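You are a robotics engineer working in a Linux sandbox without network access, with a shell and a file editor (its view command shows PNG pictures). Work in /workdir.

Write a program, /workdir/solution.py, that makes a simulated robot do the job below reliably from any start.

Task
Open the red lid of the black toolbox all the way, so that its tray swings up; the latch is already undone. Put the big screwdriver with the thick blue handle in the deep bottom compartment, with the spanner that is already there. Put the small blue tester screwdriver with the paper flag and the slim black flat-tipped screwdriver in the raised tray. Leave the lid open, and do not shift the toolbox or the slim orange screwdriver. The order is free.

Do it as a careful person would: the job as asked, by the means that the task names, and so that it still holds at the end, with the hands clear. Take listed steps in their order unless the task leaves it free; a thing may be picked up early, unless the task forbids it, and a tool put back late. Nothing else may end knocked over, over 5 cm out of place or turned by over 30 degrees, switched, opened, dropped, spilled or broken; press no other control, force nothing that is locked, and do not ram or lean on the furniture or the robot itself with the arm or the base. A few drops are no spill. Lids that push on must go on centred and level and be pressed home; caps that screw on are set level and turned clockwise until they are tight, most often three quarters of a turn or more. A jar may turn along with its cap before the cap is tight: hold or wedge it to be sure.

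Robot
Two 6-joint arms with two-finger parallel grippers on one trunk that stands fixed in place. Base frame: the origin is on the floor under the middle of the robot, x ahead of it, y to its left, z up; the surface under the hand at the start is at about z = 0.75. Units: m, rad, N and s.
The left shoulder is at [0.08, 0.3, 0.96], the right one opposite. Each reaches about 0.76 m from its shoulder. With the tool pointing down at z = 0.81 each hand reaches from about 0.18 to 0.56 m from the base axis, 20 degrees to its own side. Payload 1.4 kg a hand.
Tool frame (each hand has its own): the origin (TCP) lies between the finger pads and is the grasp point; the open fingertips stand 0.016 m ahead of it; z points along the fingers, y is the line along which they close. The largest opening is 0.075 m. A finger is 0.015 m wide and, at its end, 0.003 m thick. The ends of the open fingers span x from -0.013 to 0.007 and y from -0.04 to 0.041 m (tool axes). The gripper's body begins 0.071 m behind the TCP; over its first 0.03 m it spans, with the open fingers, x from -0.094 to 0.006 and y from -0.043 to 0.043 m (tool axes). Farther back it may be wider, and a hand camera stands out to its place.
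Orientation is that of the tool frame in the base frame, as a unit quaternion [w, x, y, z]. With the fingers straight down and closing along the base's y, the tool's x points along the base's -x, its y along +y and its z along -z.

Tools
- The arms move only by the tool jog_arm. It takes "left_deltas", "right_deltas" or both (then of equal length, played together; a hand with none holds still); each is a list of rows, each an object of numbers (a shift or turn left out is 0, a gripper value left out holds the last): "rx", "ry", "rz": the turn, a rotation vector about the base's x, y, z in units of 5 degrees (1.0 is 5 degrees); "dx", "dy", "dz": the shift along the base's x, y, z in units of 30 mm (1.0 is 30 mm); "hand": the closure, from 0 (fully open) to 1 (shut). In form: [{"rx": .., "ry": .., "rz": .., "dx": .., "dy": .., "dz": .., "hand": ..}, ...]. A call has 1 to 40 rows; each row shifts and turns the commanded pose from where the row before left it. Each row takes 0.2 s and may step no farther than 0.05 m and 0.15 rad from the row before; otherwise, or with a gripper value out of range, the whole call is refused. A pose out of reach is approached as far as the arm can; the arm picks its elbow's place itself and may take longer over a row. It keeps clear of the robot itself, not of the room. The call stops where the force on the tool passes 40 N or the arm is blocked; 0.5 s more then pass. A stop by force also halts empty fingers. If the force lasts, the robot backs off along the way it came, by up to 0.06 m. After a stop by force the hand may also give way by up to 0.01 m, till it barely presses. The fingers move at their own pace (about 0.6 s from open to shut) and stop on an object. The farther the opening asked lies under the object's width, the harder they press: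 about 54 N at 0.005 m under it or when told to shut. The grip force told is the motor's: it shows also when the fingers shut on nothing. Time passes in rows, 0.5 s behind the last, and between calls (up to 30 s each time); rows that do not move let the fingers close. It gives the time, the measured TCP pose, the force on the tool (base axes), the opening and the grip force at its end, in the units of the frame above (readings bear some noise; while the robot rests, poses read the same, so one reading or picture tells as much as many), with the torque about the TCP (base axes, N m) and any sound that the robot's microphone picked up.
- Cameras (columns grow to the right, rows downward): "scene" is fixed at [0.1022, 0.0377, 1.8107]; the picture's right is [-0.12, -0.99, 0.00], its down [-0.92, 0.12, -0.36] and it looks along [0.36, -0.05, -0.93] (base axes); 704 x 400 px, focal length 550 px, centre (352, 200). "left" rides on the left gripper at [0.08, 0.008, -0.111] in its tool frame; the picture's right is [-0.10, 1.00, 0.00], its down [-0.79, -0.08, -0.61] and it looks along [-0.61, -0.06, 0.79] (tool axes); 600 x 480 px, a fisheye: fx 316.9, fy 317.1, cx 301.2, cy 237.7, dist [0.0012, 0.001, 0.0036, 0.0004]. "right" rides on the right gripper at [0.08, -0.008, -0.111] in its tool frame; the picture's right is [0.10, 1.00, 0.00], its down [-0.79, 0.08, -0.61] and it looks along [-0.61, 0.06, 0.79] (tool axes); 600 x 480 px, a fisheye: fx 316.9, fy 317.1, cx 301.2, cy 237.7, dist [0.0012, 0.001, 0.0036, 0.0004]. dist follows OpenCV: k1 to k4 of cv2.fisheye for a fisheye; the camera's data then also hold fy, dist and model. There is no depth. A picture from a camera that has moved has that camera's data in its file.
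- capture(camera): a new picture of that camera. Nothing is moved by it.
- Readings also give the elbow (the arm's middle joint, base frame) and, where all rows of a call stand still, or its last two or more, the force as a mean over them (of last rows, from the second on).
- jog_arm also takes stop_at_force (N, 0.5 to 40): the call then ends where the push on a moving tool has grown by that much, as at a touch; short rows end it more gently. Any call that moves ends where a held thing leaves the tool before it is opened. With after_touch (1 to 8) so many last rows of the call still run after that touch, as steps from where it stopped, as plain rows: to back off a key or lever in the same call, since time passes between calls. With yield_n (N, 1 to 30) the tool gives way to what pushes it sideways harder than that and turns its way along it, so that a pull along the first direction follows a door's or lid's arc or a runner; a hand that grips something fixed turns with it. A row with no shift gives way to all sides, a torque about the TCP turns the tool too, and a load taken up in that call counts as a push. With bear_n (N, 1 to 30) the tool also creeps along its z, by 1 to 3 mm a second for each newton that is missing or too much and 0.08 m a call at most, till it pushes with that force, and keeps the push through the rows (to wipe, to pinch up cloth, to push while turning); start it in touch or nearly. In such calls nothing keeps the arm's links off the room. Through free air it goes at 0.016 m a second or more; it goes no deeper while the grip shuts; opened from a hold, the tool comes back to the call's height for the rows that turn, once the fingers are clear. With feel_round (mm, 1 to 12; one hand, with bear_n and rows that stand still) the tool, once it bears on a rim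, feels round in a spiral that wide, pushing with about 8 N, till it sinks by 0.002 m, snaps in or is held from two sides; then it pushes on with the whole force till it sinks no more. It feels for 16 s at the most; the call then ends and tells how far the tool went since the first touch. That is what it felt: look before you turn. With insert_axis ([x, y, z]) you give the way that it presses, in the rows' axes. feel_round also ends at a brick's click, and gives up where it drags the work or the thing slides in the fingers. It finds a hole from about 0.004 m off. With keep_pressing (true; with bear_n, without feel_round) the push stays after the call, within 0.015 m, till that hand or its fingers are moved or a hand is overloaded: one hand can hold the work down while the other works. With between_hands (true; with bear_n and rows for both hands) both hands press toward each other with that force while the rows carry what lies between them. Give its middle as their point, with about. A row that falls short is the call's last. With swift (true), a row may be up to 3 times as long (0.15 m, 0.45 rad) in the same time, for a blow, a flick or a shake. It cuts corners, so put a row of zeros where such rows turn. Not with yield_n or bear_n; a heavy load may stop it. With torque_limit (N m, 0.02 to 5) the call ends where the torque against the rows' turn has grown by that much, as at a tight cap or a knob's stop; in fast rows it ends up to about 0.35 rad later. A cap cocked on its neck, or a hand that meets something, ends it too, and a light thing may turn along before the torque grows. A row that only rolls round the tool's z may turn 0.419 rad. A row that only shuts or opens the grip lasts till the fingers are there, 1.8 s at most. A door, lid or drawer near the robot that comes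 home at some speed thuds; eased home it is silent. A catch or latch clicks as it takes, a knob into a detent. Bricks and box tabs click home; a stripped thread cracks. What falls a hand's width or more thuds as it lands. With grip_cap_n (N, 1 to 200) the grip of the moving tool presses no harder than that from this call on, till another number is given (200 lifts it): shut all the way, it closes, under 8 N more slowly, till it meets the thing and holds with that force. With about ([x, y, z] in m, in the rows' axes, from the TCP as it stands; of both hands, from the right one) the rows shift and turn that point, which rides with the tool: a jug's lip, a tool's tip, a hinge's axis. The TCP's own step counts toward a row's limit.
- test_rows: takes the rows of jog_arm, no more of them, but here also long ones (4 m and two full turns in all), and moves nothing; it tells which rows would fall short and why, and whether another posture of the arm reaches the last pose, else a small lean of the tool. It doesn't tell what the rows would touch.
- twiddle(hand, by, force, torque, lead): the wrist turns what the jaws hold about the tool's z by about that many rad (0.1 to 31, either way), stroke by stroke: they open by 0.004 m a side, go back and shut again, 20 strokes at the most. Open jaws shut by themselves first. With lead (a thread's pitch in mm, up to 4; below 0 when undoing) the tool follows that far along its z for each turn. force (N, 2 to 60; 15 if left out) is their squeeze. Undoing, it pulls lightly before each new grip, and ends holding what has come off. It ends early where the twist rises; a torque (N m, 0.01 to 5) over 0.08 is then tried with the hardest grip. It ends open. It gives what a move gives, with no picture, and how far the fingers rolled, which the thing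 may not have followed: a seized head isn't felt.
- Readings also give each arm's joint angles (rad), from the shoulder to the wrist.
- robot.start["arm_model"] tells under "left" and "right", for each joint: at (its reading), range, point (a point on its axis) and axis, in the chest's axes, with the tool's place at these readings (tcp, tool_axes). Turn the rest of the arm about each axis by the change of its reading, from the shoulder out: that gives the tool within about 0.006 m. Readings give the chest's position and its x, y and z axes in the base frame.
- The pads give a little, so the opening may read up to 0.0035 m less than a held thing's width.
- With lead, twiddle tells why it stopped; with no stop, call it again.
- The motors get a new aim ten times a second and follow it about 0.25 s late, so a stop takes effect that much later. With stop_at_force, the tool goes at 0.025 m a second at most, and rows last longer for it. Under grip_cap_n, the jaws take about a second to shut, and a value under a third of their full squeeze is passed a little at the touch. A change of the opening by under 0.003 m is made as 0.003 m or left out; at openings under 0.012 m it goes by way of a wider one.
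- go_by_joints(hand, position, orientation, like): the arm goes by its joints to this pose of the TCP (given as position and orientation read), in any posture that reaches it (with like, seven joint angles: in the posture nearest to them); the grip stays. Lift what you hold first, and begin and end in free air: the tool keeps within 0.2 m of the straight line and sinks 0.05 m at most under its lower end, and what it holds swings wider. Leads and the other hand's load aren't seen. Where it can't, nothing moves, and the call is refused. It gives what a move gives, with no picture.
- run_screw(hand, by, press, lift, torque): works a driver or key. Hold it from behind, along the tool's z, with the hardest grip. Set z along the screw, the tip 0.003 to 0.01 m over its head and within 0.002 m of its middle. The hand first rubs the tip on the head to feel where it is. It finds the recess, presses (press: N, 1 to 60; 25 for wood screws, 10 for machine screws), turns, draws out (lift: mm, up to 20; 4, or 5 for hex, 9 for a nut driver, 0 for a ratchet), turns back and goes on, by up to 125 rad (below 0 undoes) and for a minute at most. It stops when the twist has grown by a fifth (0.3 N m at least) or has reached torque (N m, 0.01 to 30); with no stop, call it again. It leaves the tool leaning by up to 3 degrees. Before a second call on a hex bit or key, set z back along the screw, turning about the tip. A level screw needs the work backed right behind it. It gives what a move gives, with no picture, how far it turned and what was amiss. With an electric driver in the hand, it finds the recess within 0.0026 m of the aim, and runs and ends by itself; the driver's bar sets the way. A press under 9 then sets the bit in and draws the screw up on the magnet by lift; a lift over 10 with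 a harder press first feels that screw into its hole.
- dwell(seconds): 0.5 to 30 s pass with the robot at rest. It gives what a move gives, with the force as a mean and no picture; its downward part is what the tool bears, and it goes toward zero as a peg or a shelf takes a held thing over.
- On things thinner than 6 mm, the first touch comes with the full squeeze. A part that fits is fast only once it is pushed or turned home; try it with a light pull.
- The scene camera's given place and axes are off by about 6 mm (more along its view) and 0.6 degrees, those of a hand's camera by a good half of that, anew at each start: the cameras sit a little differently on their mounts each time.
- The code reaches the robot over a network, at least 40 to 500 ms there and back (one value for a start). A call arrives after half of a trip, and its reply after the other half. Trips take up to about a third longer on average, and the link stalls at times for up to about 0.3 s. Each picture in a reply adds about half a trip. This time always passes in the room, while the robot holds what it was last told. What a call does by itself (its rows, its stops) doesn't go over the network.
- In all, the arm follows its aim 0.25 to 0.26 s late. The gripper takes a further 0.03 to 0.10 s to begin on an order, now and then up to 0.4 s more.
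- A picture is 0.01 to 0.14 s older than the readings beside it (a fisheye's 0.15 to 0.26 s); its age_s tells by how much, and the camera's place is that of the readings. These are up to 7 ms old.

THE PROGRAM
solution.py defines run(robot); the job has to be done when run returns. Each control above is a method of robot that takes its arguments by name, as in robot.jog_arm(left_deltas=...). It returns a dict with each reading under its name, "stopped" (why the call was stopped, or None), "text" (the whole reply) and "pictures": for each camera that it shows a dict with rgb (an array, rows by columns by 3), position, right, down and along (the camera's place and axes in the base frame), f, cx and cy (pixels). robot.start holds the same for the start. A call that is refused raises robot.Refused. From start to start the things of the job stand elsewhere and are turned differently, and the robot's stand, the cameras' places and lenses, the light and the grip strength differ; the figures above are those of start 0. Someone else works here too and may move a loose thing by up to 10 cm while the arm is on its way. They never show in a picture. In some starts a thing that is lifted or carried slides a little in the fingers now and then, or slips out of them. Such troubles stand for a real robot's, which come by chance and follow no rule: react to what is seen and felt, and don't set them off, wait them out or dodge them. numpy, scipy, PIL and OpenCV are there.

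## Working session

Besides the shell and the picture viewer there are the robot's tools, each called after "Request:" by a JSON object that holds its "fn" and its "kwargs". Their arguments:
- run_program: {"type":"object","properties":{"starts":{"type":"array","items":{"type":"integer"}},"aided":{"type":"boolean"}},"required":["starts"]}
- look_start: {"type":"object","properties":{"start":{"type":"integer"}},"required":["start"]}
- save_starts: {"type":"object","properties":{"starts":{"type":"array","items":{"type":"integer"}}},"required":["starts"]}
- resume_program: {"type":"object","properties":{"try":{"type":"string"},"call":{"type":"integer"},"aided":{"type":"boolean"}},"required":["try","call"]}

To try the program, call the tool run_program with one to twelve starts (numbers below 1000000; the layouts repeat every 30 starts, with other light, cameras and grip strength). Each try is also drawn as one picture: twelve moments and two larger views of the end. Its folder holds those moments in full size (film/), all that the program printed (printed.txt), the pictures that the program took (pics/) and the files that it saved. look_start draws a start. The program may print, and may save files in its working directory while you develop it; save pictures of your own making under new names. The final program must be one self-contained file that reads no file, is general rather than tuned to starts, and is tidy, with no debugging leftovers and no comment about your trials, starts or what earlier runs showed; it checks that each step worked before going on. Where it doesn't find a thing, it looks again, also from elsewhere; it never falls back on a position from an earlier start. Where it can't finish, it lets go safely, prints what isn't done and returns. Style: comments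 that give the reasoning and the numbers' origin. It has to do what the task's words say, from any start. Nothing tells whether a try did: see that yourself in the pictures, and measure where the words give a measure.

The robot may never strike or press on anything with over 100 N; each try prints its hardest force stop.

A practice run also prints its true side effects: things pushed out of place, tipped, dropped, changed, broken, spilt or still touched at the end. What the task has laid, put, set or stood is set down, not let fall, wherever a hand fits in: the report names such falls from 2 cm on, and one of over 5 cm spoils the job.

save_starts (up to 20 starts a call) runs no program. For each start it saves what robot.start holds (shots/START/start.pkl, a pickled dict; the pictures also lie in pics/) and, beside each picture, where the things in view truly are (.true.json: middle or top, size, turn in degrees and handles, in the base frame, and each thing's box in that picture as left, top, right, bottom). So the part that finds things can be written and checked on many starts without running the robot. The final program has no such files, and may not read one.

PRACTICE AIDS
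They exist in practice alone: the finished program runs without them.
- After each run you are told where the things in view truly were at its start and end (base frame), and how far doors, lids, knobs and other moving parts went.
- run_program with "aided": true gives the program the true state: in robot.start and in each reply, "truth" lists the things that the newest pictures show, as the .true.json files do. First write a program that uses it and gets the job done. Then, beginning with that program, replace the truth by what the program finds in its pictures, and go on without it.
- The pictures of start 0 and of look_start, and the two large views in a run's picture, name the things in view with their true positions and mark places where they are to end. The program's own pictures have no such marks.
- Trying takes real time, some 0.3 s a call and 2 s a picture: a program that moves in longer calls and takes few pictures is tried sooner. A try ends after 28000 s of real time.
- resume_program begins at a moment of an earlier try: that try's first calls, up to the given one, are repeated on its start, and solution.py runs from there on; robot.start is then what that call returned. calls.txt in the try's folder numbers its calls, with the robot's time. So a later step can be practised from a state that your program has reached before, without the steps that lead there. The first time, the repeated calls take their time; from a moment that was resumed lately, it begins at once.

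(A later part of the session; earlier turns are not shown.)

Request:
{"fn": "run_program", "kwargs": {"starts": [1,6,19,24,25,18], "aided": true}}

```text
start 1: the program ran to its end; ended at 260 s after 88 calls; force stops 0; side effects: none; picture: runs/010_start1/film.png
truly, at the start (base frame, m): toolbox lid middle [0.416, -0.1, 0.871], turned to -0.0 degrees (shut 0.0, open 120.0); big cross-head screwdriver middle [0.327, 0.176, 0.76], turned -90.0 degrees; mains tester screwdriver middle [0.395, -0.35, 0.756], turned 0.0 degrees; toolbox tray inside top [0.423, -0.125, 0.834], turned -90.0 degrees; slim flat screwdriver middle [0.543, 0.21, 0.755], turned -88.0 degrees; tester flag label middle [0.413, -0.37, 0.754], turned to 4.0 degrees (shut 0.0, open 170.0); toolbox handle middle [0.445, -0.1, 0.88], turned to -0.0 degrees (shut 0.0, open 90.0); toolbox latch middle [0.339, -0.1, 0.81], turned to 160.0 degrees (shut 0.0, open 160.0); toolbox middle [0.413, -0.1, 0.797], turned -90.0 degrees; slim cross-head screwdriver middle [0.485, -0.5, 0.755], turned 0.0 degrees
truly, at the end (base frame, m): toolbox lid middle [0.551, -0.1, 0.897], turned to 120.0 degrees (shut 0.0, open 120.0); big cross-head screwdriver middle [0.327, 0.176, 0.76], turned -90.0 degrees; toolbox bottom top [0.405, -0.1, 0.754], turned -90.0 degrees; mains tester screwdriver middle [0.395, -0.35, 0.756], turned 0.0 degrees; toolbox tray inside top [0.498, -0.125, 0.862], turned -90.0 degrees; slim flat screwdriver middle [0.543, 0.21, 0.755], turned -88.0 degrees; toolbox tray middle [0.499, -0.096, 0.866], turned to 120.0 degrees (shut 0.0, open 120.0); left tray link middle [0.458, 0.03, 0.851], turned to 120.0 degrees (shut 0.0, open 120.0); toolbox latch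 middle [0.339, -0.1, 0.81], turned to 160.0 degrees (shut 0.0, open 160.0); right tray link middle [0.458, -0.23, 0.851], turned to 120.0 degrees (shut 0.0, open 120.0); toolbox middle [0.413, -0.1, 0.797], turned -90.0 degrees; adjustable spanner middle [0.42, -0.1, 0.761], turned -90.0 degrees; slim cross-head screwdriver middle [0.485, -0.5, 0.755], turned 0.0 degrees; tester flag label middle [0.413, -0.37, 0.754], turned to 4.0 degrees (shut 0.0, open 170.0)
truly, parts that move: toolbox lid turns from 0 (shut) to 120 (open) degrees: -0 at the start, -0 to 120 on the way, 120 at the end; tester flag label turns from 0 (shut) to 170 (open) degrees: 4 at the start, 4 to 4 on the way, 4 at the end; toolbox handle turns from 0 (shut) to 90 (open) degrees: -0 at the start, -0 to -0 on the way, 0 at the end; toolbox latch turns from 0 (shut) to 160 (open) degrees: 160 at the start, 160 to 160 on the way, 160 at the end; toolbox tray turns from 0 (shut) to 120 (open) degrees: 120 at the start, 120 to 120 on the way, 120 at the end; left tray link turns from 0 (shut) to 120 (open) degrees: 120 at the start, 120 to 120 on the way, 120 at the end; right tray link turns from 0 (shut) to 120 (open) degrees: 120 at the start, 120 to 120 on the way, 120 at the end
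TBACK the left hand does not see the toolbox as expected
the left hand does not see the toolbox as expected
[ 82   238s]   route rows 31 room 136 0.4s
[ 83   246s]     left rows 31 to [-390.7  745.7  209.9] off [0.9 0.9 2.6] [ 0.6 -0.2 -0.2] F [ 1.   1.  -0.4] w 75.0
[ 84   246s] fit scene open=False good 47 share 0.55 box err [130.8 -13.2   0.3] lid 120.0 0.0s
[ 84   246s] fit scene open=True good 128 share 0.47 box err [-2.7  3.2  0.3] lid 120.0 0.1s
[ 84   246s]   spot scene big blue s 0.86 (array([325.5, 177.5, 762.5]), 270) err [-1.5  1.5  2.5] -0.1 0.2s
[ 84   246s]   spot scene slim black 0.75 (array([540.5, 210.8, 755.2]), 273) err [-2.5  0.8  0.2] 0.7 0.5s
[ 84   246s]   spot scene blue teste 0.71 (array([ 395.6, -346.5,  757. ]), 1) err [0.6 3.5 1. ] 1.2 0.2s
[ 84   246s]   spot scene orange scr 0.80 (array([246.2,  64.2, 755.2]), 270) err [-238.8  564.2    0.2] -90.3 0.2s
[ 84   246s]   spot scene slim black 0.75 (array([540.5, 210.8, 755.2]), 273) err [-2.5  0.8  0.2] 0.7 0.4s
[ 84   246s]   spot scene blue teste 0.71 (array([ 395.6, -346.5,  757. ]), 1) err [0.6 3.5 1. ] 1.2 0.1s
[ 84   246s]   spot scene orange scr 0.80 (array([246.2,  64.2, 755.2]), 270) err [-238.8  564.2    0.2] -90.3 0.2s
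[ 84   246s]   spot scene slim black 0.75 (array([540.5, 210.8, 755.2]), 273) err [-2.5  0.8  0.2] 0.7 0.4s
[ 84   246s]   spot scene blue teste 0.71 (array([ 395.6, -346.5,  757. ]), 1) err [0.6 3.5 1. ] 1.2 0.1s
[ 84   246s]   spot scene blue teste 0.71 (array([ 395.6, -346.5,  757. ]), 1) err [0.6 3.5 1. ] 1.2 0.1s
[ 84   246s] HOOK left [ -0.  87. -90.] 0.0s
[ 84   246s]   view cost 0.3 0.1s
[ 84   246s]   route rows 32 room 117 0.3s
[ 85   256s]     left rows 32 to [-145.5   26.2  283.9] off [-1.2  1.  -0. ] [-0.   0.2  0.2] F [-2.5  2.7 -2.7] w 75.0
[ 86   256s] fit left open=False good 0 share 0.00 box err [130.8 -13.2   0.3] lid 120.0 tcp [-146.7   27.2  283.9] moved [0. 0. 0.] err [ -5.1   5.4   3.1 -26.6  12.1   4.5] 0.0s
[ 86   256s]   view cost 1.5 0.1s
[ 86   256s]   route rows 7 room 154 0.4s
[ 87   260s]     left rows 7 to [-149.3   51.5  352.6] off [ 1.1 -0.1  3.1] [-0.  -0.5 -0.2] F [-1.3  0.2 -2.9] w 75.0
[ 88   260s] fit left open=False good 0 share 0.00 box err [130.8 -13.2   0.3] lid 120.0 tcp [-148.2   51.4  355.8] moved [0. 0. 0.] err [ -5.1   5.4   3.1 -26.6  12.1   4.5] 0.0s
[ 88   260s] SETBACK the left hand does not see the toolbox as expected
the left hand does not see the toolbox as expected
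[ 88   260s] END cpu 38.819149968

start 6: the program ran to its end; ended at 162 s after 72 calls; force stops 0; side effects: none; picture: runs/010_start6/film.png
truly, at the start (base frame, m): toolbox lid middle [0.589, -0.16, 0.871], turned to -0.0 degrees (shut 0.0, open 120.0); big cross-head screwdriver middle [0.583, 0.035, 0.76], turned 20.0 degrees; mains tester screwdriver middle [0.67, -0.402, 0.756], turned 61.0 degrees; toolbox tray inside top [0.596, -0.185, 0.834], turned -90.0 degrees; slim flat screwdriver middle [0.656, 0.122, 0.755], turned 158.0 degrees; toolbox latch middle [0.512, -0.16, 0.81], turned to 160.0 degrees (shut 0.0, open 160.0); toolbox middle [0.586, -0.16, 0.797], turned -90.0 degrees; toolbox handle middle [0.618, -0.16, 0.88], turned to -0.0 degrees (shut 0.0, open 90.0); tester flag label middle [0.696, -0.396, 0.754], turned to 4.0 degrees (shut 0.0, open 170.0); slim cross-head screwdriver middle [0.658, -0.56, 0.755], turned 0.0 degrees
truly, at the end (base frame, m): toolbox lid middle [0.724, -0.16, 0.897], turned to 120.0 degrees (shut 0.0, open 120.0); big cross-head screwdriver middle [0.558, -0.132, 0.763], turned 86.0 degrees; toolbox bottom top [0.578, -0.16, 0.754], turned -90.0 degrees; mains tester screwdriver middle [0.67, -0.402, 0.756], turned 61.0 degrees; toolbox tray inside top [0.671, -0.185, 0.862], turned -90.0 degrees; slim flat screwdriver middle [0.657, 0.122, 0.755], turned 158.0 degrees; left tray link middle [0.631, -0.03, 0.851], turned to 120.0 degrees (shut 0.0, open 120.0); toolbox tray middle [0.672, -0.156, 0.866], turned to 120.0 degrees (shut 0.0, open 120.0); toolbox middle [0.586, -0.16, 0.797], turned -90.0 degrees; adjustable spanner middle [0.593, -0.16, 0.761], turned -90.0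 degrees; toolbox latch middle [0.512, -0.16, 0.81], turned to 160.0 degrees (shut 0.0, open 160.0); right tray link middle [0.631, -0.29, 0.851], turned to 120.0 degrees (shut 0.0, open 120.0)
truly, parts that move: toolbox lid turns from 0 (shut) to 120 (open) degrees: -0 at the start, -0 to 120 on the way, 120 at the end; toolbox latch turns from 0 (shut) to 160 (open) degrees: 160 at the start, 160 to 160 on the way, 160 at the end; toolbox handle turns from 0 (shut) to 90 (open) degrees: -0 at the start, -0 to -0 on the way, 0 at the end; tester flag label turns from 0 (shut) to 170 (open) degrees: 4 at the start, 4 to 4 on the way, 4 at the end; left tray link turns from 0 (shut) to 120 (open) degrees: 120 at the start, 120 to 120 on the way, 120 at the end; toolbox tray turns from 0 (shut) to 120 (open) degrees: 120 at the start, 120 to 120 on the way, 120 at the end; right tray link turns from 0 (shut) to 120 (open) degrees: 120 at the start, 120 to 120 on the way, 120 at the end
r [-16.4   3.2  -0.3] lid 120.0 0.1s
[ 61   131s]   spot scene slim black 0.80 (array([642.9, 122.6, 755.2]), 158) err [-13.1   0.6   0.2] 0.1 0.5s
[ 61   131s]   spot scene blue teste 0.80 (array([ 652.7, -399.9,  757. ]), 61) err [-17.3   2.1   1. ] 0.4 0.3s
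[ 61   131s]   spot scene orange scr 0.62 (array([ 640.2, -555.3,  755.2]), 2) err [-17.8   4.7   0.2] 1.5 0.2s
[ 61   131s]   spot scene slim black 0.80 (array([642.9, 122.6, 755.2]), 158) err [-13.1   0.6   0.2] 0.1 0.4s
[ 61   131s]   spot scene orange scr 0.62 (array([ 640.2, -555.3,  755.2]), 2) err [-17.8   4.7   0.2] 1.5 0.2s
[ 61   131s]   spot scene orange scr 0.62 (array([ 640.2, -555.3,  755.2]), 2) err [-17.8   4.7   0.2] 1.5 0.2s
[ 61   131s] PLAN the slim black screwdriver: left cost 7.2 flips 10 grasp [38.3  0.3  0.8] table [-190.3  -56.8    8.3    4.8    2.1   -0. ] 5.5s
[ 61   131s]   view cost 0.6 0.1s
[ 61   131s]   route rows 34 room 147 0.3s
[ 62   147s]     left rows 34 to [-152.9   37.6  282.9] off [-0.6 -3.2  2.1] [-0.5 -0.1 -0.3] F [-4.2  5.9 -2.7] w 75.1
[ 63   147s] fit left open=True good 177 share 0.92 box err [-16.    1.9  -0.3] lid 120.0 tcp [-159.9   44.6  281. ] moved [-6.5 10.2 -4. ] err [ -1.8  -6.1   5.1  41.3  11.2 -20.6] 0.1s
[ 64   149s]   opening 30.4 -> 30.3 force 0.0
[ 64   149s]   route rows 15 room 25 0.8s
[ 65   153s]     left rows 15 to [ 65.5 281.9  47.1] off [2.6 1.5 5.6] [ 0.1 -0.9  0.2] F [ 6.  -1.3  0.3] w 30.3
[ 66   153s] fit left open=True good 71 share 0.73 box err [-16.6   5.1  -0.2] lid 120.0 tcp [ 63.9 272.5  49.9] moved [ -4.3 -10.9  -2.8] err [-19.9  -6.9  13.8  41.4  26.6  -7.5] 0.1s
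[ 66   153s]   spot left slim black 0.89 (array([646.8, 116.2, 755.2]), 158) err [-9.2 -5.8  0.2] -0.4 0.1s
[ 67   156s]     left rows 4 to [ 86.8 265.8  25.2] off [-3.9  0.1 -5.9] [0.  0.9 0.2] F [-9.5  1.9  2.1] w 30.3
[ 68   157s]     left rows 1 to [ 86.8 265.8  25.2] off [-0.4  0.7 -0.2] [-0.1  0.2 -0.2] F [-1.5  0.6 -1.2] w 30.3
[ 69   158s]     left rows 1 to [ 93.7 263.   21.8] off [ 3.4 -1.1  4.2] [-0.3 -0.5 -0. ] F [-9.7  2.4  1.1] w 30.3
[ 70   159s]     left rows 1 to [ 93.7 263.   18.8] off [ 3.  -0.6  6.4] [-0.3 -0.5  0.3] F [ 0.3 -0.6 -0.1] w 30.3
[ 71   160s]   opening 0.0 -> 0.0 force 35.5
[ 72   162s]     left rows 3 to [ 79.1 269.4  48.5] off [ 0.7  0.9 -1.8] [0.2 0.  0.1] F [ 6.9 -2.1 -0.6] w 0.0
[ 72   162s] SETBACK the slim black screwdriver is not in the hand
the slim black screwdriver is not in the hand
[ 72   162s] END cpu 24.718908092

start 19: the program ran to its end; ended at 99 s after 51 calls; force stops 0; side effects: none; picture: runs/010_start19/film.png
truly, at the start (base frame, m): toolbox lid middle [0.662, -0.05, 0.871], turned to -0.0 degrees (shut 0.0, open 120.0); big cross-head screwdriver middle [0.5, 0.157, 0.76], turned 121.0 degrees; mains tester screwdriver middle [0.569, -0.334, 0.756], turned 8.0 degrees; toolbox tray inside top [0.669, -0.075, 0.834], turned -90.0 degrees; slim flat screwdriver middle [0.639, 0.245, 0.755], turned -14.0 degrees; tester flag label middle [0.59, -0.352, 0.754], turned to 4.0 degrees (shut 0.0, open 170.0); toolbox latch middle [0.585, -0.05, 0.81], turned to 160.0 degrees (shut 0.0, open 160.0); slim cross-head screwdriver middle [0.731, -0.45, 0.755], turned 0.0 degrees; toolbox middle [0.659, -0.05, 0.797], turned -90.0 degrees; toolbox handle middle [0.691, -0.05, 0.88],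 turned to -0.0 degrees (shut 0.0, open 90.0)
truly, at the end (base frame, m): toolbox lid middle [0.797, -0.05, 0.897], turned to 120.0 degrees (shut 0.0, open 120.0); big cross-head screwdriver middle [0.554, 0.164, 0.76], turned 59.0 degrees; toolbox bottom top [0.651, -0.05, 0.754], turned -90.0 degrees; mains tester screwdriver middle [0.569, -0.334, 0.756], turned 8.0 degrees; toolbox tray inside top [0.744, -0.075, 0.862], turned -90.0 degrees; slim flat screwdriver middle [0.639, 0.245, 0.755], turned -14.0 degrees; toolbox latch middle [0.585, -0.05, 0.81], turned to 160.0 degrees (shut 0.0, open 160.0); left tray link middle [0.704, 0.08, 0.851], turned to 120.0 degrees (shut 0.0, open 120.0); toolbox middle [0.659, -0.05, 0.797], turned -90.0 degrees; adjustable spanner middle [0.666, -0.05, 0.761], turned -90.0 degrees; toolbox tray middle [0.745, -0.046, 0.866], turned to 120.0 degrees (shut 0.0, open 120.0); toolbox handle middle [0.79, -0.05, 0.867], turned to 0.0 degrees (shut 0.0, open 90.0); right tray link middle [0.704, -0.18, 0.851], turned to 120.0 degrees (shut 0.0, open 120.0)
truly, parts that move: toolbox lid turns from 0 (shut) to 120 (open) degrees: -0 at the start, -0 to 120 on the way, 120 at the end; tester flag label turns from 0 (shut) to 170 (open) degrees: 4 at the start, 4 to 4 on the way, 4 at the end; toolbox latch turns from 0 (shut) to 160 (open) degrees: 160 at the start, 160 to 160 on the way, 160 at the end; toolbox handle turns from 0 (shut) to 90 (open) degrees: -0 at the start, -0 to -0 on the way, 0 at the end; left tray link turns from 0 (shut) to 120 (open) degrees: 120 at the start, 120 to 120 on the way, 120 at the end; toolbox tray turns from 0 (shut) to 120 (open) degrees: 120 at the start, 120 to 120 on the way, 120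 at the end; right tray link turns from 0 (shut) to 120 (open) degrees: 120 at the start, 120 to 120 on the way, 120 at the end
t scene orange scr 0.64 (array([ 731.4, -445.4,  755.2]), 2) err [0.4 4.6 0.2] 1.9 0.2s
[ 38    70s]   spot scene big blue s 0.70 (array([497.3, 154. , 762.5]), 122) err [-2.7 -3.   2.5] 0.9 0.1s
[ 38    70s]   spot scene blue teste 0.73 (array([ 570.6, -332.4,  757. ]), 9) err [1.6 1.6 1. ] 0.9 0.1s
[ 38    70s]   spot scene orange scr 0.64 (array([ 731.4, -445.4,  755.2]), 2) err [0.4 4.6 0.2] 1.9 0.2s
[ 38    70s]   spot scene big blue s 0.70 (array([497.3, 154. , 762.5]), 122) err [-2.7 -3.   2.5] 1.0 0.1s
[ 38    70s]   spot scene orange scr 0.64 (array([ 731.4, -445.4,  755.2]), 2) err [0.4 4.6 0.2] 1.9 0.2s
[ 38    70s]   spot scene orange scr 0.64 (array([ 731.4, -445.4,  755.2]), 2) err [0.4 4.6 0.2] 1.9 0.2s
[ 38    70s] PLAN the big blue screwdriver: right cost 14.3 flips 00 grasp [ 18.8 -23.5   5.2] bottom [ 33.  -16.8  13.9   5.9  -3.7 -31.7] 5.3s
[ 39    78s]   opening 45.0 -> 45.1 force 0.0
[ 39    78s]   route rows 40 room 26 0.4s
[ 41    88s]     right rows 40 to [-153.3  154.3   55.2] off [2.8 2.2 0.8] [ 0.3 -0.3 -0.4] F [-0.9 -0.9  1.1] w 45.1
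[ 42    88s] fit right open=True good 47 share 1.00 box err [-1.8  2.6  0.3] lid 120.0 tcp [-152.   155.9   54.9] moved [-1.6 -0.5 -1.1] err [ -1.2  10.1  -4.7  -1.9 -11.7 -22.9] 0.1s
[ 42    88s]   spot right big blue s 0.74 (array([499. , 162.4, 762.5]), 125) err [-1.   5.4  2.5] 4.1 0.1s
[ 43    90s]     right rows 4 to [-145.3  176.6   30.9] off [ 0.3 -3.  -1.3] [-0.5  0.2 -0.3] F [-0.7 -1.8  0.4] w 45.1
[ 44    91s]     right rows 1 to [-145.3  176.6   30.9] off [0.4 1.5 3.8] [ 0.  -0.4  0.4] F [-2.6 -3.3 -0.5] w 45.1
[ 45    92s]     right rows 1 to [-145.3  176.6   30.9] off [0.7 1.8 1.8] [ 0.5  0.1 -0.2] F [-9.7 -8.8  2. ] w 45.1
[ 46    93s]     right rows 1 to [-145.3  176.6   30.9] off [1.8 1.7 2.2] [ 0.3 -0.5  0.3] F [3.4 3.1 1.2] w 45.1
[ 47    94s]     right rows 1 to [-145.3  176.6   30.9] off [-0.2 -0.9 -4.1] [-0.2  0.1  0. ] F [0.4 0.7 0. ] w 45.1
[ 48    95s]     right rows 1 to [-145.3  176.6   30.9] off [-1.6 -1.7 -3.1] [-0.5  0.3  0.1] F [-1.8 -0.9 -1. ] w 45.1
[ 49    96s]     right rows 1 to [-143.8  182.3   26.4] off [4.4 1.5 8. ] [ 0.7 -0.8 -0.3] F [-5.7 -7.5  1.2] w 45.1
[ 50    97s]   opening 0.0 -> 0.0 force 41.8
[ 51    99s]     right rows 4 to [-143.6  169.1   60.2] off [-1.7  0.2 -7.7] [-0.2  0.6  0.3] F [ 6.4  6.8 -0.7] w 0.0
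[ 51    99s] SETBACK the big blue screwdriver is not in the hand
the big blue screwdriver is not in the hand
[ 51    99s] END cpu 13.255779128

start 24: the program ran to its end; ended at 152 s after 67 calls; force stops 0; side effects: none; picture: runs/010_start24/film.png
truly, at the start (base frame, m): toolbox lid middle [0.539, -0.298, 0.871], turned to -0.0 degrees (shut 0.0, open 120.0); big cross-head screwdriver middle [0.481, -0.036, 0.76], turned 126.0 degrees; mains tester screwdriver middle [0.475, -0.516, 0.756], turned -133.0 degrees; toolbox tray inside top [0.546, -0.323, 0.834], turned -90.0 degrees; slim flat screwdriver middle [0.576, -0.077, 0.755], turned -92.0 degrees; tester flag label middle [0.448, -0.516, 0.754], turned to 4.0 degrees (shut 0.0, open 170.0); toolbox latch middle [0.462, -0.298, 0.81], turned to 160.0 degrees (shut 0.0, open 160.0); slim cross-head screwdriver middle [0.608, -0.698, 0.755], turned 0.0 degrees
truly, at the end (base frame, m): toolbox lid middle [0.673, -0.298, 0.897], turned to 120.0 degrees (shut 0.0, open 120.0); big cross-head screwdriver middle [0.512, -0.301, 0.763], turned 78.0 degrees; toolbox bottom top [0.526, -0.298, 0.754], turned -90.0 degrees; mains tester screwdriver middle [0.475, -0.516, 0.756], turned -133.0 degrees; toolbox tray inside top [0.62, -0.323, 0.862], turned -90.0 degrees; slim flat screwdriver middle [0.576, -0.077, 0.755], turned -92.0 degrees; tester flag label middle [0.448, -0.516, 0.754], turned to 4.0 degrees (shut 0.0, open 170.0)
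truly, parts that move: toolbox lid turns from 0 (shut) to 120 (open) degrees: -0 at the start, -0 to 120 on the way, 120 at the end; tester flag label turns from 0 (shut) to 170 (open) degrees: 4 at the start, 4 to 4 on the way, 4 at the end; toolbox latch turns from 0 (shut) to 160 (open) degrees: 160 at the start, 160 to 160 on the way, 160 at the end; toolbox handle turns from 0 (shut) to 90 (open) degrees: -0 at the start, -0 to 0.1 on the way, 0.1 at the end; toolbox tray turns from 0 (shut) to 120 (open) degrees: 120 at the start, 120 to 120 on the way, 120 at the end; left tray link turns from 0 (shut) to 120 (open) degrees: 120 at the start, 120 to 120 on the way, 120 at the end; right tray link turns from 0 (shut) to 120 (open) degrees: 120 at the start, 120 to 120 on the way, 120 at the end
t scene blue teste 0.69 (array([ 470.7, -510.1,  757. ]), 227) err [-4.3  5.9  1. ] -0.3 0.1s
[ 65   117s]   spot scene orange scr 0.37 (array([ 692.5, -462.8,  755.2]), 183) err [ 84.5 235.2   0.2] -177.1 0.2s
[ 65   117s]   spot scene orange scr 0.39 (array([ 557.6, -455.2,  755.2]), 0) err [-50.4 242.8   0.2] 0.1 0.2s
[ 65   117s] SETBACK no way was found to carry the slim black screwdriver
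no way was found to carry the slim black screwdriver
[ 66   117s] fit scene open=False good 13 share 0.18 box err [156.6  -7.7  -2.7] lid 120.0 0.0s
[ 66   117s] fit scene open=True good 157 share 0.68 box err [-4.7  4.7 -0.9] lid 120.0 0.1s
[ 66   117s]   spot scene slim black 0.80 (array([ 810.7, -433.8,  755.2]), 269) err [ 234.7 -356.8    0.2] 0.9 0.5s
[ 66   117s]   spot scene blue teste 0.69 (array([ 470.7, -509.7,  757. ]), 227) err [-4.3  6.3  1. ] -0.3 0.2s
[ 66   117s]   spot scene orange scr 0.37 (array([ 694.7, -460.3,  755.2]), 185) err [ 86.7 237.7   0.2] -175.2 0.2s
[ 66   117s]   spot scene blue teste 0.69 (array([ 470.7, -509.7,  757. ]), 227) err [-4.3  6.3  1. ] -0.3 0.2s
[ 66   117s]   spot scene orange scr 0.37 (array([ 694.6, -460.4,  755.2]), 185) err [ 86.6 237.6   0.2] -175.4 0.2s
[ 66   117s]   spot scene orange scr 0.37 (array([ 694.7, -459.9,  755.2]), 185) err [ 86.7 238.1   0.2] -174.8 0.2s
[ 66   117s] SETBACK no way was found to carry the slim black screwdriver
no way was found to carry the slim black screwdriver
[ 67   117s] fit scene open=False good 41 share 0.41 box err [121.7  -5.3  -0.2] lid 120.0 0.0s
[ 67   117s] fit scene open=True good 157 share 0.68 box err [-4.7  5.1 -0.9] lid 120.0 0.1s
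[ 67   117s]   spot scene slim black 0.79 (array([ 810.6, -432.9,  755.2]), 269) err [ 234.6 -355.9    0.2] 0.8 0.6s
[ 67   117s]   spot scene blue teste 0.68 (array([ 470.7, -509.2,  757. ]), 227) err [-4.3  6.8  1. ] -0.2 0.2s
[ 67   117s]   spot scene orange scr 0.38 (array([ 693.4, -462.7,  755.2]), 184) err [ 85.4 235.3   0.2] -176.4 0.2s
[ 67   117s]   spot scene blue teste 0.68 (array([ 470.7, -509.2,  757. ]), 227) err [-4.3  6.8  1. ] -0.2 0.2s
[ 67   117s]   spot scene orange scr 0.38 (array([ 693.5, -462.7,  755.2]), 184) err [ 85.5 235.3   0.2] -176.4 0.2s
[ 67   117s]   spot scene orange scr 0.38 (array([ 693.7, -462.6,  755.2]), 184) err [ 85.7 235.4   0.2] -175.9 0.2s
[ 67   117s] SETBACK no way was found to carry the slim black screwdriver
no way was found to carry the slim black screwdriver
[ 67   117s] END cpu 50.848107425

start 25: the program ran to its end; ended at 383 s after 158 calls; force stops 0; side effects: none; picture: runs/010_start25/film.png
truly, at the start (base frame, m): toolbox lid middle [0.589, -0.079, 0.871], turned to -0.0 degrees (shut 0.0, open 120.0); big cross-head screwdriver middle [0.538, 0.174, 0.76], turned 99.0 degrees; mains tester screwdriver middle [0.605, -0.328, 0.756], turned -56.0 degrees; toolbox tray inside top [0.596, -0.104, 0.834], turned -90.0 degrees; slim flat screwdriver middle [0.656, 0.213, 0.755], turned 132.0 degrees; tester flag label middle [0.598, -0.355, 0.754], turned to 4.0 degrees (shut 0.0, open 170.0); toolbox latch middle [0.512, -0.079, 0.81], turned to 160.0 degrees (shut 0.0, open 160.0); toolbox middle [0.586, -0.079, 0.797], turned -90.0 degrees; toolbox handle middle [0.618, -0.079, 0.88], turned to -0.0 degrees (shut 0.0, open 90.0); slim cross-head screwdriver middle [0.658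, -0.479, 0.755], turned 0.0 degrees
truly, at the end (base frame, m): toolbox lid middle [0.727, -0.081, 0.897], turned to 120.0 degrees (shut 0.0, open 120.0); big cross-head screwdriver middle [0.558, -0.045, 0.763], turned 90.0 degrees; toolbox bottom top [0.581, -0.079, 0.754], turned -91.0 degrees; mains tester screwdriver middle [0.699, -0.114, 0.868], turned -94.0 degrees; toolbox tray inside top [0.673, -0.105, 0.862], turned -91.0 degrees; slim flat screwdriver middle [0.674, -0.101, 0.867], turned 92.0 degrees
truly, parts that move: toolbox lid turns from 0 (shut) to 120 (open) degrees: -0 at the start, -0 to 120 on the way, 120 at the end; tester flag label turns from 0 (shut) to 170 (open) degrees: 4 at the start, -11.9 to 4 on the way, -10.5 at the end; toolbox latch turns from 0 (shut) to 160 (open) degrees: 160 at the start, 160 to 160 on the way, 160 at the end; toolbox handle turns from 0 (shut) to 90 (open) degrees: -0 at the start, -0 to -0 on the way, 0 at the end; left tray link turns from 0 (shut) to 120 (open) degrees: 120 at the start, 120 to 120 on the way, 120 at the end; toolbox tray turns from 0 (shut) to 120 (open) degrees: 120 at the start, 120 to 120 on the way, 120 at the end; right tray link turns from 0 (shut) to 120 (open) degrees: 120 at the start, 120 to 120 on the way, 120 at the end
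[ 1.  -0.4  0.7] [ 0.1 -0.3  0. ] F [1.1 1.4 1. ] w 33.6
[141   340s]     right rows 1 to [  -3.2 -222.7   22.2] off [-2.3 -0.3 -0.2] [0.1 0.2 0.2] F [-4.8  1.1  0.9] w 33.6
[142   341s]     right rows 1 to [  -3.2 -222.7   19.2] off [-2.2 -0.2  1. ] [0.1 0.2 0.2] F [-7.5  0.6  2.3] w 33.6
[143   342s]     right rows 1 to [  -3.2 -222.7   16.2] off [-2.2 -0.2  3.9] [0.1 0.2 0.2] F [-6.7 -0.2  2.5] w 33.6
[144   344s]     right rows 1 to [  -3.2 -222.7   13.2] off [-2.2 -0.2  6.7] [0.1 0.2 0.2] F [-6.6  0.3  3.4] w 33.6
[145   345s]   opening 0.0 -> 13.7 force 53.2
[146   347s]     right rows 4 to [ -10.3 -223.7   49.4] off [ 0.4 -2.  -2.9] [-0.1  0.3 -0.3] F [ 3.3 -0.3 -1.3] w 13.4
[146   347s]   route rows 18 room 9 1.3s
[147   352s]     right rows 14 to [ 69.4 -23.  177.8] off [-2.3 -0.6 -6.7] [-0.5  0.8  0.3] F [-1.9 -0.5  1.1] w 13.4
[148   352s] fit right open=True good 88 share 0.66 box err [-0.7  5.2  0.2] lid 120.0 tcp [ 65.3 -21.5 170.9] moved [-1.8  2.1 -0.2] err [ 7.  -2.8  4.9 -7.6  3.4 15.4] 0.1s
[148   352s]   route rows 3 room 15 0.5s
[149   355s]     right rows 3 to [ 71.4  -1.6 152. ] off [ 0.  -1.6  0.8] [ 0.   0.3 -0.1] F [ 0.5 -0.4  2.3] w 13.4
[150   355s] fit right open=True good 72 share 0.69 box err [0.  6.2 0.1] lid 120.0 tcp [ 71.   -2.7 152.6] moved [-0.4  0.5 -0.2] err [  8.2  -1.8   5.6 -13.1   3.1  16.7] 0.1s
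[151   357s]     right rows 3 to [ 80.1  -1.3 139.8] off [ 1.7 -1.5  2.9] [ 0.2 -0.5 -0.6] F [-7.3 -2.   1.1] w 13.4
[152   359s]   opening 23.4 -> 23.5 force 0.0
[153   361s]     right rows 3 to [ 65.6  -1.8 160.1] off [ 0.2  1.3 -0.6] [ 0.2 -0.3 -0.3] F [7.7 2.7 2.2] w 23.5
[153   361s]   view cost 2.5 0.1s
[153   361s]   route rows 50 room 11 0.3s
[155   373s]     right rows 50 to [ 12.6 -59.9 255.7] off [ 0.5 -1.7  5.3] [ 0.  -0.4 -0.8] F [7.9 2.5 3.6] w 23.5
[156   373s] fit right open=True good 103 share 0.47 box err [0.5 6.7 0.2] lid 120.0 tcp [ 13.6 -63.3 260.6] moved [ 0.4 -1.7 -0.4] err [  4.9  -0.6   5.4 -15.4  -6.    8.2] 0.1s
[156   373s]   route rows 36 room 107 0.3s
[157   382s]     right rows 36 to [-431.8 -564.   209.9] off [3.5 2.7 0.9] [-0.5 -0.3 -0.2] F [ 1.7 -1.5 -1.1] w 23.5
[158   382s] fit scene open=False good 0 share 0.00 box err [164.1 -30.   -2. ] lid 120.0 0.0s
[158   382s] fit scene open=True good 166 share 0.62 box err [-0.1  6.   0.3] lid 120.0 0.1s
[158   382s]   spot scene orange scr 0.51 (array([ 652.1, -473.6,  755.2]), 2) err [-5.9  5.4  0.2] 2.2 0.2s
[158   382s] END cpu 52.361189391

start 18: the program ran to its end; ended at 337 s after 135 calls; force stops 0; side effects: none; picture: runs/010_start18/film.png
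truly, at the start (base frame, m): toolbox lid middle [0.489, -0.225, 0.871], turned to -0.0 degrees (shut 0.0, open 120.0); big cross-head screwdriver middle [0.397, 0.171, 0.76], turned 169.0 degrees; mains tester screwdriver middle [0.444, -0.442, 0.756], turned 0.0 degrees; toolbox tray inside top [0.496, -0.25, 0.834], turned -90.0 degrees; slim flat screwdriver middle [0.56, 0.074, 0.755], turned 76.0 degrees; toolbox latch middle [0.412, -0.225, 0.81], turned to 160.0 degrees (shut 0.0, open 160.0); toolbox handle middle [0.518, -0.225, 0.88], turned to -0.0 degrees (shut 0.0, open 90.0); toolbox middle [0.486, -0.225, 0.797], turned -90.0 degrees; tester flag label middle [0.462, -0.462, 0.754], turned to 4.0 degrees (shut 0.0, open 170.0); slim cross-head screwdriver middle [0.558, -0.625, 0.755], turned 0.0 degrees; right cable port cover middle [0.75, -0.399, 0.738], turned -90.0 degrees
truly, at the end (base frame, m): toolbox lid middle [0.634, -0.225, 0.897], turned to 120.0 degrees (shut 0.0, open 120.0); big cross-head screwdriver middle [0.473, -0.228, 0.768], turned -85.0 degrees; toolbox bottom top [0.488, -0.229, 0.754], turned -88.0 degrees; mains tester screwdriver middle [0.573, -0.243, 0.868], turned -87.0 degrees; toolbox tray inside top [0.582, -0.251, 0.862], turned -88.0 degrees; slim flat screwdriver middle [0.558, -0.249, 0.867], turned 90.0 degrees; slim cross-head screwdriver middle [0.558, -0.625, 0.755], turned 0.0 degrees
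truly, parts that move: toolbox lid turns from 0 (shut) to 120 (open) degrees: -0 at the start, -0 to 120 on the way, 120 at the end; toolbox latch turns from 0 (shut) to 160 (open) degrees: 160 at the start, 160 to 160 on the way, 160 at the end; toolbox handle turns from 0 (shut) to 90 (open) degrees: -0 at the start, -0 to -0 on the way, 0 at the end; tester flag label turns from 0 (shut) to 170 (open) degrees: 4 at the start, -49.9 to 4.1 on the way, -49.9 at the end; toolbox tray turns from 0 (shut) to 120 (open) degrees: -0 at the start, -0 to 120 on the way, 120 at the end; left tray link turns from 0 (shut) to 120 (open) degrees: 120 at the start, 120 to 120 on the way, 120 at the end; right tray link turns from 0 (shut) to 120 (open) degrees: 120 at the start, 120 to 120 on the way, 120 at the end
  0.4 -0. ] F [-0.1  0.4  1.4] w 34.2
[119   306s]     right rows 1 to [ -95.9 -210.4   18.2] off [ 0.2  0.1 -0.4] [-0.   0.2  0.1] F [-0.1 -0.3  1.5] w 34.2
[120   307s]     right rows 1 to [ -95.9 -210.4   15.2] off [ 0.1 -0.7  0.2] [-0.   0.2 -0. ] F [0.8 0.9 2.3] w 34.2
[121   308s]     right rows 1 to [ -95.9 -210.4   12.2] off [ 0.1 -0.6  3. ] [-0.   0.2 -0. ] F [1.1 0.6 3.6] w 34.2
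[122   310s]     right rows 1 to [ -95.9 -210.4    9.2] off [ 0.3 -0.3  5.8] [-0.   0.2 -0. ] F [ 1.2 -1.   5.3] w 34.2
[123   311s]   opening 0.0 -> 14.0 force 52.1
[124   313s]     right rows 4 to [ -97.6 -210.    44.8] off [ 1.   1.7 -0.7] [ 0.3 -0.1  0. ] F [ 1.2  1.1 -2.6] w 13.7
[124   313s]   route rows 25 room 8 1.1s
[125   319s]     right rows 20 to [ 72.7 -26.1 177.4] off [ 1.  -2.  -1.4] [-0.3 -0.   0. ] F [-1.5 -1.2  0.2] w 13.7
[126   319s] fit right open=True good 116 share 0.74 box err [-7.6  1.6 -0.7] lid 120.0 tcp [ 72.6 -33.8 170.3] moved [-1.1 -5.7 -5.7] err [-11.6  14.5   5.4  29.7   1.6   5.2] 0.1s
[126   319s]   route rows 5 room 13 0.3s
[127   322s]     right rows 5 to [ 72.8  13.2 151.7] off [-0.1  2.   0.9] [ 0.4 -0.1  0.1] F [-11.5  -1.7  -3.2] w 13.7
[128   322s] fit right open=True good 99 share 0.85 box err [-7.5  1.7 -0.7] lid 120.0 tcp [ 71.8  15.1 150.6] moved [-0.9 -0.2 -2. ] err [-10.9  15.4   5.8  31.4   7.7   3.8] 0.1s
[129   325s]     right rows 3 to [ 74.4  12.6 136.8] off [-0.1 -0.5  0.8] [ 0.1  0.2 -0.1] F [2.1 0.6 1. ] w 13.7
[130   326s]   opening 23.7 -> 23.8 force 0.0
[131   328s]     right rows 4 to [ 71.7  13.6 161.6] off [-0.2  0.4  1.1] [-0.  -0.  -0.2] F [-1.5 -1.2 -2.1] w 23.8
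[131   328s]   view cost 0.8 0.1s
[131   328s]   route rows 5 room 21 0.3s
[132   330s]     right rows 5 to [ 43.4 -34.5 265.5] off [ 0.3  1.4 -1.8] [-0.4  0.4  0.2] F [3.4 1.  0.2] w 23.8
[133   330s] fit right open=True good 98 share 0.58 box err [-7.5  1.6 -0.7] lid 120.0 tcp [ 42.8 -31.8 267.5] moved [-1.   1.3  3.9] err [-8.3  6.4 -2.4 37.1 15.3  5.5] 0.1s
[133   330s]   route rows 20 room 97 0.3s
[134   337s]     right rows 20 to [-349.1 -394.9  209.9] off [-1.7  1.3 -1.1] [-0.3  0.  -0.4] F [ 2.4 -4.6  1.2] w 23.8
[135   337s] fit scene open=False good 12 share 0.12 box err [145.5  -2.1  -1.4] lid 120.0 0.0s
[135   337s] fit scene open=True good 163 share 0.65 box err [-7.6  0.9 -0.7] lid 120.0 0.1s
[135   337s]   spot scene orange scr 0.56 (array([ 540.6, -622.9,  755.2]), 1) err [-17.4   2.1   0.2] 1.5 0.5s
[135   337s] END cpu 43.070175221
```

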